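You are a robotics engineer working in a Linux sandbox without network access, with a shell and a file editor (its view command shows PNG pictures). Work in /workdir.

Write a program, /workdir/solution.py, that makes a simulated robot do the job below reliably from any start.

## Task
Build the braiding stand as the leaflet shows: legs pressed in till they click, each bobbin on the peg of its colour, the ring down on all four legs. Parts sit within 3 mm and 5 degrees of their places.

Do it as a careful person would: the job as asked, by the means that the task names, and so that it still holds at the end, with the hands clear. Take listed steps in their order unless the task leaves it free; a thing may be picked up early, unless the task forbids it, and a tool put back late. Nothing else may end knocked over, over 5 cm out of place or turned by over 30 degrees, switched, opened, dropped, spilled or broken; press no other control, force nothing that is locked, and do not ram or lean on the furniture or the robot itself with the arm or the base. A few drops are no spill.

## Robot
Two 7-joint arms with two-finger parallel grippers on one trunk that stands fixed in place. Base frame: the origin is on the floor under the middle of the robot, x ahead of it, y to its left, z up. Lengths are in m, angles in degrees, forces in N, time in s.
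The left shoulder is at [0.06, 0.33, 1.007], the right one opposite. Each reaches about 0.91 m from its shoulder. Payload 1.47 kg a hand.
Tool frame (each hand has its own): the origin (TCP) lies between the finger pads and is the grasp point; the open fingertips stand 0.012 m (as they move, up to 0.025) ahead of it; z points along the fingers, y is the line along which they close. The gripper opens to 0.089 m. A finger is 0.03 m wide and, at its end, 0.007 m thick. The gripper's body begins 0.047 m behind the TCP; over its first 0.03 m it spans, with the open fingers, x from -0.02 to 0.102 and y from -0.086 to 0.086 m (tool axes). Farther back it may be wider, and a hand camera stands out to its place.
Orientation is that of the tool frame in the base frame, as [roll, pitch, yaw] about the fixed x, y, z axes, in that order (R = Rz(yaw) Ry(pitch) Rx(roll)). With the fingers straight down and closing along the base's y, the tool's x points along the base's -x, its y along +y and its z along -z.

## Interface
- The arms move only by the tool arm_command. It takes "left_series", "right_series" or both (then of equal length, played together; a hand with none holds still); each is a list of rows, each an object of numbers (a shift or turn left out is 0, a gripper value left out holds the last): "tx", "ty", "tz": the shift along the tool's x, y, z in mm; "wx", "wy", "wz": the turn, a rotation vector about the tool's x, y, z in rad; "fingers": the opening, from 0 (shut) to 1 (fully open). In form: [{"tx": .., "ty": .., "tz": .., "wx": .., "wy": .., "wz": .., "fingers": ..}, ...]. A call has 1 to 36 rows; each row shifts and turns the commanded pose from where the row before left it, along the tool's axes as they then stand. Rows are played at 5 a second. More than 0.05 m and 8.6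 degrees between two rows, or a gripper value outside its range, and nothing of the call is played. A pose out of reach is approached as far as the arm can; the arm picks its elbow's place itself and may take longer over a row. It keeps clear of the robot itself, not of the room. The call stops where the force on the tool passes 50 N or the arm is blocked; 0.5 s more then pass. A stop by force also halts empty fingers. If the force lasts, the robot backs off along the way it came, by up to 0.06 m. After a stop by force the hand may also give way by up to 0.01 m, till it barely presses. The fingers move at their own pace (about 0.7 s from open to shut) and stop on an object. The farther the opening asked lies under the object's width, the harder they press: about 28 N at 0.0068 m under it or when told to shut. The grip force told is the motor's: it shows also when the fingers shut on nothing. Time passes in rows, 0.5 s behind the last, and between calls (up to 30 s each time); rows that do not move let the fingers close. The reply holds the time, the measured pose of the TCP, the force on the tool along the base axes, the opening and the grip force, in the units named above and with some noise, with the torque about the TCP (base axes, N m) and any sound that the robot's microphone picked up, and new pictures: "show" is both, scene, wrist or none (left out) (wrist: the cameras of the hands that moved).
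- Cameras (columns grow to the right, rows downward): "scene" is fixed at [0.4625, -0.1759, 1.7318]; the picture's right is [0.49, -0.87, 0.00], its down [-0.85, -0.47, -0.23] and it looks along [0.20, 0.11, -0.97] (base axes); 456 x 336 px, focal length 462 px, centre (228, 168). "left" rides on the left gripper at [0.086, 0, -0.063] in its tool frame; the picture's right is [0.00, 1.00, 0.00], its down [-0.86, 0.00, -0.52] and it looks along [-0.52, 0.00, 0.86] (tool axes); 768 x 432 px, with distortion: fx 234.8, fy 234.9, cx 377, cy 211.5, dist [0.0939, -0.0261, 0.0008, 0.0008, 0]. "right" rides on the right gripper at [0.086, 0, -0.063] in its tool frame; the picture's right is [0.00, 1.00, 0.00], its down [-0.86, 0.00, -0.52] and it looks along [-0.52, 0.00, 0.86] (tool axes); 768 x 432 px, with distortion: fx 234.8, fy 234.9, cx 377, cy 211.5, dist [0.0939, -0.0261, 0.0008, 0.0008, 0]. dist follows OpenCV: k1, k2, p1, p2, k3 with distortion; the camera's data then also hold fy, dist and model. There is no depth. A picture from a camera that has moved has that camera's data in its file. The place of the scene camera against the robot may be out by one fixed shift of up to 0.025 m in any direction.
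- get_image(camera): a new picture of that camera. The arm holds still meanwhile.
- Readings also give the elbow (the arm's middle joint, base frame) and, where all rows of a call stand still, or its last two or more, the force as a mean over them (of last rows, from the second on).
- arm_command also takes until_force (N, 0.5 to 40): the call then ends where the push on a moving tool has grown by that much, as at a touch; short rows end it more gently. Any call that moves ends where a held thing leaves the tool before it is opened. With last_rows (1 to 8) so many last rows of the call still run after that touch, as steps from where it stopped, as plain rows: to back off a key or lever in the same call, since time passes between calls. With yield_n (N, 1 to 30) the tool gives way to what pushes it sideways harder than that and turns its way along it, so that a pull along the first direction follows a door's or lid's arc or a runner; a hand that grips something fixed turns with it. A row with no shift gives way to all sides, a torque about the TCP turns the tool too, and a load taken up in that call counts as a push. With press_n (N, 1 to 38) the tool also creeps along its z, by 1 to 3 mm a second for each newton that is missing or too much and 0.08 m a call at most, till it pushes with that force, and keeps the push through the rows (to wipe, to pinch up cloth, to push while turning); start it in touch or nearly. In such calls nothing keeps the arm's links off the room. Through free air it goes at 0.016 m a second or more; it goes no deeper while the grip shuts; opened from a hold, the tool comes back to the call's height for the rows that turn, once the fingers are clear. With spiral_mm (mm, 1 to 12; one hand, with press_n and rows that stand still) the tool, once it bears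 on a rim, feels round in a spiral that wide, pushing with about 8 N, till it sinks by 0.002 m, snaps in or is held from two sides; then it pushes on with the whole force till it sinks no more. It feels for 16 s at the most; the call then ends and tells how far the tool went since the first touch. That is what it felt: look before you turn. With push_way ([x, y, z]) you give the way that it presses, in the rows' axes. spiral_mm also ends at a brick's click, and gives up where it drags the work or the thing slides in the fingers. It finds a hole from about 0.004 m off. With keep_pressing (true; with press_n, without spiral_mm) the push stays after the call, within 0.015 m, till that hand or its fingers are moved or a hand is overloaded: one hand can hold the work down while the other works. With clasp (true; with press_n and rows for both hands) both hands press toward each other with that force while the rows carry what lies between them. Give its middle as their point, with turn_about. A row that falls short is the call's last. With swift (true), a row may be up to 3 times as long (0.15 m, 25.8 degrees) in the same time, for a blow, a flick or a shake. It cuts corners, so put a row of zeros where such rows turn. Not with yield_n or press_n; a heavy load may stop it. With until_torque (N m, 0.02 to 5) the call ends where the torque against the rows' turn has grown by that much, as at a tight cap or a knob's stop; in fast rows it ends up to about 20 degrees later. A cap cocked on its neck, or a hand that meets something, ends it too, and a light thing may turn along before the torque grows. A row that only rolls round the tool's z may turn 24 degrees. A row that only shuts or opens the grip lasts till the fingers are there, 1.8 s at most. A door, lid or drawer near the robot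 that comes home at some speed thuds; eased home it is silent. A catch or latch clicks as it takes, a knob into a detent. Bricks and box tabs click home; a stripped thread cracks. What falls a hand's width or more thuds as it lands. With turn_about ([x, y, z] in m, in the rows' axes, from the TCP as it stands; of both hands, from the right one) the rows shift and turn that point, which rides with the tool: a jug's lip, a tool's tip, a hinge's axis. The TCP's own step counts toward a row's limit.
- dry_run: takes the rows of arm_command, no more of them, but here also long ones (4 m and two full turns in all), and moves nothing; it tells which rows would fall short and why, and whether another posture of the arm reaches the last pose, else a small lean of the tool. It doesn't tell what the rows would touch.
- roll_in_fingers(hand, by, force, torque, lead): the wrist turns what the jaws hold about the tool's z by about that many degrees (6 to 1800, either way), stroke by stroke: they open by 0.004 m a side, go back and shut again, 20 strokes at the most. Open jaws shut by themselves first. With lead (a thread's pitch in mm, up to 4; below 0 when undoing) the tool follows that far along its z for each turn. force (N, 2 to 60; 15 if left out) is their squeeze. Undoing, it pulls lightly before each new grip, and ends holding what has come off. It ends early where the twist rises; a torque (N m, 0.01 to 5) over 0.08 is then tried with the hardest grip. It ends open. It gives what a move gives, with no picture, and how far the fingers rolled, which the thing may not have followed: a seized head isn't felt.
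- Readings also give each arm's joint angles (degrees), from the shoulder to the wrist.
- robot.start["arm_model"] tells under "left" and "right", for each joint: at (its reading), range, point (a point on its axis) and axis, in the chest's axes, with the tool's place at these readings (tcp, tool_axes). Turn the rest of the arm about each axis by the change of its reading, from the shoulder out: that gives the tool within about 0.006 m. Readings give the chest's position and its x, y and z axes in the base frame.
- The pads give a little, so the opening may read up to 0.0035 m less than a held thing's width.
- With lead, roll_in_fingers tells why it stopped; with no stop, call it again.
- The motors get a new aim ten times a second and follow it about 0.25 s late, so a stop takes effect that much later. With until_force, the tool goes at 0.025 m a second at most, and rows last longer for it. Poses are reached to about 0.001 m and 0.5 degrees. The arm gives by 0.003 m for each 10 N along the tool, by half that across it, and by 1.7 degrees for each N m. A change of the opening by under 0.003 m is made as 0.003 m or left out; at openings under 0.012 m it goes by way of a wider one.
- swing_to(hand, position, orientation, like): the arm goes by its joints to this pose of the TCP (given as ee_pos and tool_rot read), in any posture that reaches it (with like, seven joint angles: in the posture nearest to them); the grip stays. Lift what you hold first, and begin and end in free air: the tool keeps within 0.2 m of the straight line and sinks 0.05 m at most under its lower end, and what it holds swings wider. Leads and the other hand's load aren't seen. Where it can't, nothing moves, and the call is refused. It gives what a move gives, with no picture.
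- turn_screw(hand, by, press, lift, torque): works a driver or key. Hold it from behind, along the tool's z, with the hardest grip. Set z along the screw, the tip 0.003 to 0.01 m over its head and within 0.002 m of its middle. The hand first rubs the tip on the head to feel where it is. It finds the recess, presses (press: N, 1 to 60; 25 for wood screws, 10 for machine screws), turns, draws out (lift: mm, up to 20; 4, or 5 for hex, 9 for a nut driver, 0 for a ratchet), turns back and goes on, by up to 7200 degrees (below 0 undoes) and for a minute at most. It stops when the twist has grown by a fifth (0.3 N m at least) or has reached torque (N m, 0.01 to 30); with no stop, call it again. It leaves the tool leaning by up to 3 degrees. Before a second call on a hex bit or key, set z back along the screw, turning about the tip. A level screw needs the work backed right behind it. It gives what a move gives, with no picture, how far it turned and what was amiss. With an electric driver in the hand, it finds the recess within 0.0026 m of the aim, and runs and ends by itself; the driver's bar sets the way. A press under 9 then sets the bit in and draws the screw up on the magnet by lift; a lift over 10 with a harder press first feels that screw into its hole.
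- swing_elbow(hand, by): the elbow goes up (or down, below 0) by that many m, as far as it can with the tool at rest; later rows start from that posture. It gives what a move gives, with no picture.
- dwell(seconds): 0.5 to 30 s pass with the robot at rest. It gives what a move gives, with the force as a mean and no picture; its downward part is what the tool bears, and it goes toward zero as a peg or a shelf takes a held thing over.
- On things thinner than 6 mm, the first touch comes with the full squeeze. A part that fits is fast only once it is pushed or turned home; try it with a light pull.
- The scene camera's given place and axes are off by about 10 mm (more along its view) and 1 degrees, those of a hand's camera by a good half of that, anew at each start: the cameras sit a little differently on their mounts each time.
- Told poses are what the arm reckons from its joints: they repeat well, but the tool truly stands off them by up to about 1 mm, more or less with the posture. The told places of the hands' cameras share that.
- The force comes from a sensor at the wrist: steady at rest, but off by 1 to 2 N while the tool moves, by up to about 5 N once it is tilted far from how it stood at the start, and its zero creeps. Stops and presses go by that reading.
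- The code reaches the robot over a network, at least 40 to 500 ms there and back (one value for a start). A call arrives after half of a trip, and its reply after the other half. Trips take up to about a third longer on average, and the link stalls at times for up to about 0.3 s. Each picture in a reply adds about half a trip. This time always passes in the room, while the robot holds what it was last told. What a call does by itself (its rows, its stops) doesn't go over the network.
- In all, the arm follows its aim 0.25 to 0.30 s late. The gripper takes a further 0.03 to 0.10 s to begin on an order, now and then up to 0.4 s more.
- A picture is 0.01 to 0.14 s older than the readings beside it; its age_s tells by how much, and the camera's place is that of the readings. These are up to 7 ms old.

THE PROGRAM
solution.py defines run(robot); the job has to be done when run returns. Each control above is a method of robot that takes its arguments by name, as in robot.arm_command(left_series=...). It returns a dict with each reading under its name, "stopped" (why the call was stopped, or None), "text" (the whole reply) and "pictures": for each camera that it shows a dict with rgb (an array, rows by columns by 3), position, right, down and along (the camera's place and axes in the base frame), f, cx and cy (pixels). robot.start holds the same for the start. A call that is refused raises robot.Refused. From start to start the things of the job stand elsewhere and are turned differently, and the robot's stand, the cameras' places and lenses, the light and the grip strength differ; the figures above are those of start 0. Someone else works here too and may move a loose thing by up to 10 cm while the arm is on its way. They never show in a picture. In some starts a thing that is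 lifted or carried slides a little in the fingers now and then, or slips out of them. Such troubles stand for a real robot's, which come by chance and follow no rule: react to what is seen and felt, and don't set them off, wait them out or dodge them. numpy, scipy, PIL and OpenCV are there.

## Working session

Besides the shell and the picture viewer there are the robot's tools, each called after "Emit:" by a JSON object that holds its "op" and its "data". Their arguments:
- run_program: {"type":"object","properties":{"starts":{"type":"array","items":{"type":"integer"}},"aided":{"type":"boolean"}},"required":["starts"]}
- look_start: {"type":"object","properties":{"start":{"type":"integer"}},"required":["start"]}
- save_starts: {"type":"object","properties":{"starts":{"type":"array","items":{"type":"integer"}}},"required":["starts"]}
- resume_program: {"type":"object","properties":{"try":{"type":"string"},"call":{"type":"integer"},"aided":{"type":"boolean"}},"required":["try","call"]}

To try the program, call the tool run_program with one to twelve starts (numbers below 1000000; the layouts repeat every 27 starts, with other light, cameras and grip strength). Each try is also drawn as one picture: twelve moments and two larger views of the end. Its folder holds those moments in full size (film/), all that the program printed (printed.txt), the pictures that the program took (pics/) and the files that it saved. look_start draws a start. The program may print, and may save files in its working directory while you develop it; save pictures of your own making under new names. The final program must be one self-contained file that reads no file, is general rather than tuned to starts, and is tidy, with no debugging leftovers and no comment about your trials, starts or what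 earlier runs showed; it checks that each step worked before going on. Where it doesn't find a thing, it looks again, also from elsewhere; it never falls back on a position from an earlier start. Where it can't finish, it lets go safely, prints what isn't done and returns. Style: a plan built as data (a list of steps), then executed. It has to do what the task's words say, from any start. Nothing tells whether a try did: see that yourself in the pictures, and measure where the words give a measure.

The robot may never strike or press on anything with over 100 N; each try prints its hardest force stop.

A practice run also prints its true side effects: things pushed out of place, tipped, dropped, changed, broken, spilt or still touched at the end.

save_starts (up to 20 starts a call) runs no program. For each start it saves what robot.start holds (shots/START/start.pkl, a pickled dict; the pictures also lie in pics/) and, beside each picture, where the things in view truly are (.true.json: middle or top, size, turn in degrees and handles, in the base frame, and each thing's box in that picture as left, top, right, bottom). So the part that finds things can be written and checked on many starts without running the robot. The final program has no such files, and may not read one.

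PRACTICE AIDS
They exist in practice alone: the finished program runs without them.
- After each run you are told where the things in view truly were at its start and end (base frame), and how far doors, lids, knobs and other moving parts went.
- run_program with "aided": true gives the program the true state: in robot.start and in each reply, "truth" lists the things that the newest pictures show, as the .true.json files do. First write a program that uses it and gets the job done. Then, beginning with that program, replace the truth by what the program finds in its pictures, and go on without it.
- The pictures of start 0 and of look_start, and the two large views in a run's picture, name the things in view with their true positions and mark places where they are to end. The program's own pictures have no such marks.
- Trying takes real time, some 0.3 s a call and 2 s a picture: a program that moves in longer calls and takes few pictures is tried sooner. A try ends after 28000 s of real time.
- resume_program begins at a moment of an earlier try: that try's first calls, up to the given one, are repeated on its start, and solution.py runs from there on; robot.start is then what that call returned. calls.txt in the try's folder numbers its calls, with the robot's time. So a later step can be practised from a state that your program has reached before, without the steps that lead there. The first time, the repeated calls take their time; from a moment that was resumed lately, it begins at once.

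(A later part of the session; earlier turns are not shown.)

```bash
cd /workdir; wc -l src/*.py; cat dev/mk.sh; cat src/f_build.py
```

```text
  339 src/a_shapes.py
  349 src/b_vision.py
  276 src/c_room.py
  301 src/d_plan.py
  114 src/e_arms.py
  526 src/f_build.py
 1905 total
#!/bin/sh
cd /workdir; cat src/[a-z]_*.py > dev/sol.py
if [ "$1" = final ]; then cp dev/sol.py solution.py; else cat dev/sol.py dev/trace.py > solution.py; fi
python3 -c "import solution" && wc -l dev/sol.py


# ----------------------------------------------------------------------------------- the job

@dataclass(eq=False)
class Seat:
    """A place on the base: the part for it, its pose there, and how far it slides in."""
    name: str
    kind: str
    pose: np.ndarray
    depth: float
    colour: str = None


LEG_SEATS = [Seat(f'the leg by the {name} peg', 'leg', pose_of((*at, LEG_SEAT)), 0.0155) for name, at in zip(COLOURS, HOLES)]
BOBBIN_SEATS = [Seat(f'the {name} bobbin', 'bobbin', pose_of((*at, BOBBIN_SEAT)), 0.022, name) for name, at in PEGS.items()]
RING_SEATS = [Seat('the ring', 'ring', pose_of((0, 0, RING_SEAT)), 0.015)]

# Poses of the left hand, mirrored for the right one, as (x, y, z above the table, heading, tilt).
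# PARK is in the base frame; the viewpoints are reckoned from the stand's base.
PARK = (0.46, 0.36, 0.28, -15, 35)
USUAL_JOINTS = (0, 0, 0, 110, 0, 40, 0)
WIDE_VIEWS = [(-0.04, 0.24, 0.23, -5, 25), (0, 0.29, 0.21, -65, 55)]
CLOSE_VIEWS = [(-0.03, 0.07, 0.18, -45, 25), (-0.14, 0.08, 0.2, 5, 52)]
SHOW, SIDE_VIEWS = (-0.02, 0.05, 0.27, -10, 40), [(0, 0.16, 0.31, -80, 62), (-0.1, 0.16, 0.31, -50, 62)]
SPARE_VIEWS = [(0.06, 0.1, 0.22, -20, 40), (0.02, 0.4, 0.23, 0, 35), (-0.17, 0.25, 0.21, 0, 22), (-0.15, 0, 0.2, -30, 20)]


class Builder:
    """Carries out the steps of the plan."""

    def __init__(self, robot):
        self.robot, self.arms, self.room = robot, Arms(robot), Room()
        self.planner = Planner(self.room, self.arms.shoulders)
        self.cameras = {hand: Camera(np.eye(4)) for hand in HANDS}
        self.pictures = 0
        self.middle = WORK_AREA.mean(0)
        self.parked = set()
        self.holder, self.grip = None, None
        self.taken_at, self.misses = None, 0  # where the held part was taken, and how often it has not gone in
        self.clicked, self.felt, self.presses = set(), set(), {}  # seats whose parts were heard or felt to go home

    # ---- moving

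    def pose_for(self, hand, spec, origin=(0, 0)):
        x, y, z, heading, tilt = spec
        side = 1 if hand == 'left' else -1
        pose = pose_of((origin[0] + x, origin[1] + side * y, self.room.table + z), aimed(side * heading, tilt))
        return self.planner.within_reach(hand, pose)

    def move(self, hand, poses, opening=None, **options):
        """Follows poses and makes sure that what the hand held is still in it."""
        stopped = self.arms.follow(hand, poses, opening, **options)
        self.check_hold()
        return stopped

    def straight(self, hand, pose, step=0.02, **options):
        return self.move(hand, self.planner.line(hand, self.arms.aims[hand], pose, step), **options)

    def check_hold(self):
        thing, hand = self.room.held, self.holder
        if thing is None:
            return
        thing.pose = self.arms.pose(hand) @ inverse(self.grip.poses[0])
        if self.arms.opening(hand) < self.grip.widths[0] - 0.008:
            self.holder = self.grip = self.room.held = None
            self.room.lose(thing, self.pictures)
            raise Mishap(f'the {thing.name} has slipped out of the fingers')

    def path_to(self, hand, pose, opening=None):
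        start, opening = self.arms.aims[hand], max(opening or 0, self.arms.opening(hand))
        if hand == self.holder:
            return self.planner.low_path(hand, start, pose, opening, self.grip.poses[0])
        return self.planner.path(hand, start, pose, opening)

    def unwind(self, hand, pose):
        """Lifts a hand and swings it to a place high above a pose, with the arm in its usual posture."""
        height = self.room.table + PARK[2]
        here, there = (self.planner.within_reach(hand, shifted(tool, max(height - tool[2, 3], 0) * UP))
                       for tool in (self.arms.aims[hand], pose))
        if here[2, 3] > self.arms.pose(hand)[2, 3] + 0.01:
            self.straight(hand, here, 0.03)
        try:
            stopped = self.arms.swing(hand, there, USUAL_JOINTS)
        except Mishap:
            stopped = self.straight(hand, there, 0.03) or self.arms.swing(hand, there, USUAL_JOINTS)
        self.check_hold()
        if stopped:
            raise Mishap('the arm was stopped in its swing')

    def travel(self, hand, pose, opening=None, onward=()):
        """Goes over everything to a pose, or to a free place above it; False if that or the way on is out of reach."""
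        self.parked.discard(hand)
        path = self.path_to(hand, pose, opening)
        if not self.arms.can_follow(hand, [*path, pose, *onward]):
            self.unwind(hand, pose)
            path = self.path_to(hand, pose, opening)
            if not self.arms.can_follow(hand, [*path, pose, *onward]):
                return False
        rise = [step for step in path if length(step[:2, 3] - self.arms.aims[hand][:2, 3]) < 0.002][:-1]
        if opening is not None and rise and self.move(hand, rise):
            raise Mishap('the hand was stopped as it rose')
        if self.move(hand, path[len(rise):] if opening is not None else path, opening):
            raise Mishap('the hand was stopped on its way')
        if length(self.arms.pose(hand)[:3, 3] - path[-1][:3, 3]) > 0.005:
            self.unwind(hand, pose)
        return True

    def park(self, hand):
        """Takes a hand out of the way and gives its arm the usual posture."""
        if hand not in self.parked:
            self.unwind(hand, self.pose_for(hand, PARK))
            self.parked.add(hand)

    def make_way_for(self, hand):
        self.park(HANDS[hand == 'left'])

    def park_both(self):
        try:
            self.park('right')
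        except Mishap:
            self.park('left')
        for hand in HANDS:
            self.park(hand)

    def come_down(self, hand, tool, lift, focus, opening=None):
        """Brings a hand to `lift` short of a pose, looking as it goes. Returns what the last look confirmed."""
        hover = shifted(tool, lift)
        self.make_way_for(hand)
        if not self.travel(hand, hover, opening, [tool]):
            self.planner.banned.append((hand, tool))
            raise Mishap('the arm does not reach there')
        if self.arms.pose(hand)[2, 3] > hover[2, 3] + 0.015:
            before = self.positions(focus)
            self.look(hand, focus)
            if length(self.positions(focus) - before).max(initial=0) > 0.006:
                raise Mishap('things are not quite as they seemed')
        if length(self.arms.pose(hand)[:3, 3] - hover[:3, 3]) > 0.004 and self.straight(hand, hover, until_force=6):
            self.back_off(hand, tool, 'the hand touched something on its way down')
        return self.look(hand, focus)

    def positions(self, things):
        return np.reshape([thing.pose[:3, 3] for thing in [*things, self.room.held] if thing], (-1, 3))

    def retreat(self, hand):
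        tool = self.arms.aims[hand]
        self.move(hand, [self.planner.within_reach(hand, shifted(tool, way * way_in(tool))) for way in (0.006, 0.02, 0.045, 0.07)])

    def back_off(self, hand, tool, trouble):
        """Gives up on a tool pose: draws the hand back, looks again and reports the mishap."""
        self.planner.banned.append((hand, tool))
        if self.holder:
            self.room.shaken, self.misses = True, self.misses + 1
        self.retreat(hand)
        self.look(hand)
        raise Mishap(trouble)

    # ---- looking

    def snap(self, hand):
        picture = self.robot.get_image(camera=hand)['pictures'][hand]
        view = View(picture, self.cameras[hand], self.arms.pose(hand), self.arms.opening(hand), self.pictures)
        self.pictures += 1
        if hand == self.holder:
            self.room.fit_held(view, self.arms.pose(hand))
            self.grip.poses[0] = inverse(self.room.held.pose) @ self.arms.pose(hand)
        elif self.holder:
            view.carried = [copy(self.room.held)]
        return view

    def look(self, hand, focus=()):
        """Checks the things against a new picture; a mishap if one of `focus` has gone."""
        shaken = self.room.shaken
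        confirmed = self.room.take_in(self.snap(hand), focus)
        if self.holder and self.room.shaken and not shaken:
            raise Mishap(f'the {self.room.held.name} has shifted in the fingers')
        for thing in focus:
            if thing.pose is None:
                raise Mishap(f'the {thing.name} is not where it was')
        return confirmed

    def visit(self, hand, spec):
        """Takes a hand to a viewpoint, and tells whether it can get there."""
        self.make_way_for(hand)
        return self.travel(hand, self.pose_for(hand, spec, self.middle), None if hand == self.holder else self.arms.WIDEST)

    def examine(self):
        """Holds a leg up for the other hand's camera, to measure how it sits in the fingers."""
        hand, other = self.holder, HANDS[self.holder == 'left']
        self.make_way_for(hand)
        self.unwind(hand, self.pose_for(hand, SHOW, self.middle))
        views = [self.snap(other) for spec in SIDE_VIEWS if self.travel(other, self.pose_for(other, spec, self.middle))]
        self.room.fit_held_from_aside(views or [self.snap(other)], self.arms.pose(hand), self.arms.opening(hand))
        self.grip.poses[0] = inverse(self.room.held.pose) @ self.arms.pose(hand)
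        self.make_way_for(hand)

    def survey(self):
        """Finds the base, calibrates both cameras on it, and then finds everything else."""
        room = self.room

        def sight_base(views):
            evidence = [Evidence(view, []) for view in views]
            pose = search(room.base.shape, evidence, room.table, [])
            return pose if pose is not None and agreement(room.base.shape, evidence, pose)[0] > 0.3 else None

        room.base.pose, room.table = None, TABLE_HEIGHT
        self.cameras = {hand: Camera(np.eye(4)) for hand in HANDS}
        self.park_both()
        pose = sight_base([self.snap(hand) for hand in HANDS])
        if pose is not None:
            self.middle = pose[:2, 3]
        views = [self.snap(hand) for hand in HANDS[::-1] for spec in WIDE_VIEWS + CLOSE_VIEWS if self.visit(hand, spec)]
        room.base.pose = sight_base(views)
        if room.base.pose is None or not room.calibrate(views):
            raise Mishap('the views do not agree on the base')
        room.views, self.middle = views, room.base.pose[:2, 3]
        room.leaflet.pose = search_leaflet(views, room.base.pose[:3, 3])
        room.find_missing()

    def hunt(self, needed):
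        """Looks for what is missing, from one viewpoint after another; a mishap if it is needed and not found."""
        room = self.room
        lost = [thing for thing in room.missing() if thing in needed or not (self.holder or thing.given_up)]
        if self.holder:
            stations = [(hand, None) for hand in HANDS if hand != self.holder] + [(self.holder, spec) for spec in WIDE_VIEWS + SPARE_VIEWS]
        else:
            hands = sorted(HANDS, key=lambda hand: hand in self.parked)
            stations = [(hand, spec) for specs in (CLOSE_VIEWS + WIDE_VIEWS, SPARE_VIEWS) for hand in hands for spec in specs]
        for hand, spec in [(None, None)] + stations:
            if hand and (spec is None or self.visit(hand, spec)):
                self.look(hand)
            lost = [thing for thing in lost if thing.pose is None and not room.find(thing)]
            if not lost:
                return
        for thing in lost:
            thing.given_up = True
        if set(lost) & set(needed):
            raise Mishap(f'the {lost[0].name} is not to be found')

    # ---- handling

    def choose(self, things, goal):
        """The best next move for any of some things, and that thing; tool poses that have failed are the last choice."""
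        for _ in range(2):
            options = [(self.planner.next_move(thing, goal, self.holder, self.grip), thing) for thing in things]
            options = [(move, thing) for move, thing in options if move]
            if options:
                return min(options, key=lambda option: (option[1] in self.room.board.riders,
                                                        option[0].cost + (option[0].hand in self.parked)))
            self.planner.banned = []
        return None, None

    def take(self, move, thing):
        """Picks a thing up, after a close look at it."""
        hand, grip = move.hand, inverse(thing.pose) @ move.take
        opening = self.planner.opening_for(thing, move.take, move.width)
        self.come_down(hand, move.take, 0.07 * way_in(move.take), [thing], opening)
        tool = thing.pose @ grip
        room = self.planner.room_for(tool[None], [move.width], opening - move.width, None, [thing])[0]
        if length(tool[:3, 3] - move.take[:3, 3]) > 0.008 or room < 0:
            raise Mishap(f'the {thing.name} lies otherwise than it seemed to')
        self.straight(hand, shifted(tool, 0.06 * way_in(tool)))
        self.straight(hand, tool, until_force=6)
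        if length(self.arms.pose(hand)[:3, 3] - tool[:3, 3]) > 0.003:
            self.room.lose(thing, self.pictures)
            self.back_off(hand, move.take, f'the fingers were stopped on the way to the {thing.name}')
        self.arms.fingers(hand, 0)
        if abs(self.arms.opening(hand) - move.width) > (0.008 if thing.kind == 'ring' else 0.003):
            self.arms.fingers(hand, opening)
            self.room.lose(thing, self.pictures)
            self.back_off(hand, move.take, f'the fingers have missed the {thing.name}')
        self.room.hold(thing)
        self.holder = hand
        self.grip = Grips(grip[None], np.array([self.arms.opening(hand)]), np.zeros(1))
        self.taken_at, self.misses = tool, 0
        self.move(hand, [shifted(self.arms.aims[hand], height * UP) for height in (0.003, 0.008, 0.016, 0.028, HOVER)])
        self.look(hand)

    def height_over(self, tool):
        return self.arms.pose(self.holder)[2, 3] - tool[2, 3]

    def slide_in(self, tool, depth):
        """Lowers the held part into its hole or onto its peg, feeling for it if it bears on the rim."""
        hand = self.holder
        self.straight(hand, shifted(tool, (depth + 0.01) * UP), until_force=5)
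        self.arms.sink(hand, depth + 0.07, 8)
        if 0.003 < self.height_over(tool) < depth + 0.006:
            self.arms.bear_down(hand, yield_n=1)
            if self.height_over(tool) > depth - 0.004:
                self.arms.bear_down(hand, spiral_mm=4)
            self.arms.sink(hand, depth + 0.015, 4)
        self.check_hold()
        if self.height_over(tool) > depth - 0.004:
            self.back_off(hand, tool, f'the {self.room.held.name} has not gone in')

    def put(self, move, seat):
        """Brings the held thing to the end of a move and lets go of it."""
        room, hand, thing = self.room, self.holder, self.room.held
        anchor = room.base if move.final else room.rest if thing.kind == 'ring' else room.board
        place = inverse(anchor.pose) @ move.put @ inverse(self.grip.poses[0])
        focus = [room.base] * move.final
        if self.come_down(hand, move.put, HOVER * UP, focus) != focus:
            self.room.take_in(self.snap(HANDS[hand == 'left']), [])
        if anchor.pose is None:
            raise Mishap(f'the {anchor.name} is not where it was')
        tool = anchor.pose @ place @ self.grip.poses[0]
        change = gap(move.put, tool)
        if length(change[:3]) > 0.008 or length(change[3:]) > 0.08:
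            return
        if move.final or (thing.kind == 'leg' and tilt_of(move.pose) < 1):
            clicks = self.arms.clicks
            self.slide_in(tool, seat.depth if seat else LEG_SEATS[0].depth)
            if move.final and thing.kind == 'leg' and self.arms.clicks == clicks:
                self.arms.push(hand, 28, min(tool[2, 3], self.arms.pose(hand)[2, 3]) - 0.003)
            elif move.final and self.height_over(tool) > 0.002:
                self.arms.sink(hand, seat.depth + 0.025, 16)
            if move.final and self.arms.clicks > clicks:
                self.clicked.add(seat)
        else:
            self.straight(hand, shifted(tool, 0.012 * UP), until_force=5)
            self.straight(hand, shifted(tool, -0.03 * UP), step=0.002, until_force=3)
        height = max(self.height_over(tool), 0)
        if move.final and height < 0.0015:
            self.felt.add(seat)
        self.let_go()
        thing.pose = shifted(anchor.pose @ place, height * UP * move.final)
        if move.final:
            room.ride(thing, thing.pose, seat.pose)
        self.look_back(hand, thing)

    def put_back(self):
        """Sets the held thing down where it was taken from."""
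        hand, thing = self.holder, self.room.held
        self.come_down(hand, self.taken_at, HOVER * UP, [])
        self.straight(hand, shifted(self.taken_at, -0.002 * UP), step=0.003, until_force=4)
        self.let_go()
        self.room.lose(thing, self.pictures)

    def carry_on(self, seat):
        """Takes the held thing toward a seat, or else to a place from where it can be taken anew."""
        if self.room.shaken and self.room.held.kind == 'leg':
            self.examine()
        fits = seat is not None and self.room.held in self.parts_for(seat) and self.misses < 2
        move, _ = self.choose([self.room.held], self.room.base.pose @ seat.pose if fits else None)
        if move is None or self.misses > 3:
            self.put_back()
        else:
            self.put(move, seat)

    def look_back(self, hand, thing):
        """Looks at a part that has just been handled, and makes sure of the base, which may have slid."""
        focus = [self.room.base] * (thing in self.room.base.riders) + [thing]
        for spec in [None] + CLOSE_VIEWS + WIDE_VIEWS:
            if (spec is None or self.visit(hand, spec)) and focus[0] in self.look(hand, focus) + [thing]:
                return

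    def let_go(self):
        hand, thing = self.holder, self.room.held
        opening = self.grip.widths[0] + SLACK[thing.kind]
        self.holder = self.grip = self.room.held = None
        thing.since = self.pictures
        self.arms.fingers(hand, opening)
        self.retreat(hand)

    def press(self, thing, seat):
        """Presses a part home with the tips of the shut fingers."""
        points = [thing.pose[:3, 3] + thing.shape.hull[0].half[2] * UP]
        if thing.kind == 'ring':
            points = placed(thing.pose, 0.055 * yawed([0, 90, 180, 270])[:, :, 0]) + RING_FACE * UP
            points = points[np.argsort(-points[:, 2])]
        for point in points:
            found = self.planner.press(thing, point, self.parked)
            if found is None:
                self.planner.banned = []
                raise Mishap(f'there is no room to press the {thing.name} home')
            hand, tool = found
            offset = tool[:3, 3] - thing.pose[:3, 3]
            self.come_down(hand, tool, 0.03 * UP, [self.room.base, thing], 0)
            tool = pose_of(thing.pose[:3, 3] + offset, tool[:3, :3])
            self.straight(hand, shifted(tool, 0.01 * UP))
            if not self.straight(hand, shifted(tool, -(self.misfit(thing, seat)[1] + 0.01) * UP), 0.003, until_force=4):
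                self.back_off(hand, tool, f'the fingertips have missed the {thing.name}')
            clicks = self.arms.clicks
            if thing.kind == 'leg':
                self.arms.push(hand, 36, self.arms.pose(hand)[2, 3] - seat.depth)
            else:
                self.arms.sink(hand, seat.depth + 0.025, 16)
            if self.arms.clicks > clicks:
                self.clicked.add(seat)
            self.retreat(hand)
        self.presses[seat] = self.presses.get(seat, 0) + 1
        thing.since = self.pictures
        self.room.ride(thing, shifted(levelled(thing.pose), -self.misfit(thing, seat)[1] * UP), seat.pose)
        self.look_back(hand, thing)

    # ---- judging

    def parts_for(self, seat):
        return {'leg': self.room.legs, 'ring': [self.room.ring]}.get(seat.kind) or [self.room.bobbins[seat.colour]]

    def misfit(self, thing, seat):
        """How far a thing is from a seat: sideways, upward, and in degrees."""
        local = inverse(self.room.base.pose @ seat.pose) @ thing.pose
        twist = abs((yaw_of(local) + 45) % 90 - 45) if seat.kind == 'ring' else 0
        return length(local[:2, 3]), local[2, 3], max(tilt_of(local), twist)

    def occupant(self, seat):
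        """The part that has gone into a seat, if not yet all the way."""
        for thing in self.parts_for(seat):
            if thing in self.room.known():
                aside, above, degrees = self.misfit(thing, seat)
                if aside < 0.005 and above < seat.depth - 0.003 and degrees < 8:
                    return thing
        return None

    def is_home(self, seat):
        thing = self.occupant(seat)
        if thing is None:
            return False
        _, above, degrees = self.misfit(thing, seat)
        presses = self.presses.get(seat, 0)
        down = above < (0.003 if presses or seat in self.felt else 0.002) and degrees < 5
        return seat in self.clicked or (down and (seat.kind != 'leg' or presses >= 2))

    # ---- the steps

    def fill(self, seat):
        """Gets the right part into a seat, all the way."""
        room = self.room
        for _ in range(10):
            parts = self.parts_for(seat)
            self.hunt([room.base] + parts * (not self.holder))
            if self.holder:
                self.carry_on(seat)
            elif self.is_home(seat):
                self.planner.banned = []
                room.ride(self.occupant(seat), self.occupant(seat).pose, seat.pose)
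                return
            elif self.occupant(seat):
                if self.presses.get(seat, 0) >= 3:
                    break
                self.press(self.occupant(seat), seat)
            else:
                taken = [self.occupant(other) for other in LEG_SEATS]
                self.clicked.discard(seat)
                self.felt.discard(seat)
                free = [part for part in parts if part not in taken]
                move, thing = self.choose(free, room.base.pose @ seat.pose)
                if move is None:
                    for part in free:
                        room.lose(part, self.pictures)
                    raise Mishap(f'there is no way to bring the {free[0].name} to its place')
                self.take(move, thing)
        raise Mishap(f'{seat.name} is not home')

    def inspect(self, seats):
        """Measures the seated parts from several sides and sets right what is not home."""
        for _ in range(3):
            for seat in seats:
                self.fill(seat)
            parts, seen = [self.occupant(seat) for seat in seats], []
            for hand in sorted(HANDS, key=lambda hand: hand in self.parked):
                for spec in (CLOSE_VIEWS[1], WIDE_VIEWS[1]):
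                    if self.visit(hand, spec):
                        seen += self.look(hand, [self.room.base, *parts])
            for part, seat in zip(parts, seats):
                if part not in seen and seat not in self.clicked:
                    self.room.lose(part, self.pictures - 4)
            if all(self.is_home(seat) for seat in seats):
                return
        raise Mishap('not every part is home')

    def give_up(self):
        """Sets down what is held and takes the hands away."""
        for _ in range(3):
            try:
                if self.holder:
                    self.carry_on(None)
                if not self.holder:
                    return self.park_both()
            except Mishap as mishap:
                print(f'While clearing up: {mishap}.')
        if self.holder:
            here = self.arms.pose(self.holder)
            self.arms.follow(self.holder, self.planner.line(self.holder, here, shifted(here, -0.3 * UP)), until_force=4)
            self.let_go()


@dataclass
class Step:
    title: str
    action: callable
    arguments: tuple = ()
    tries: int = 10


PLAN = [
    Step('find the parts', Builder.survey, tries=3),
    *(Step(f'press in {seat.name}', Builder.fill, (seat,)) for seat in LEG_SEATS),
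    *(Step(f'put {seat.name} on its peg', Builder.fill, (seat,)) for seat in BOBBIN_SEATS),
    Step('check the legs and the bobbins', Builder.inspect, (LEG_SEATS + BOBBIN_SEATS,)),
    *(Step(f'put {seat.name} down on the legs', Builder.fill, (seat,)) for seat in RING_SEATS),
    Step('check the whole stand', Builder.inspect, (LEG_SEATS + BOBBIN_SEATS + RING_SEATS,)),
    Step('take the hands away', Builder.park_both),
]


def attempt(builder, step):
    """Carries out a step, again after a mishap; True if it has been done."""
    for _ in range(step.tries):
        try:
            step.action(builder, *step.arguments)
            return True
        except Mishap as mishap:
            print(f'{step.title}: {mishap}.')
    return False


def run(robot):
    builder = Builder(robot)
    for number, step in enumerate(PLAN):
        if not attempt(builder, step):
            builder.give_up()
            print('Not done: ' + '; '.join(left.title for left in PLAN[number:]) + '.')
            return
    print('The stand is built.')
```

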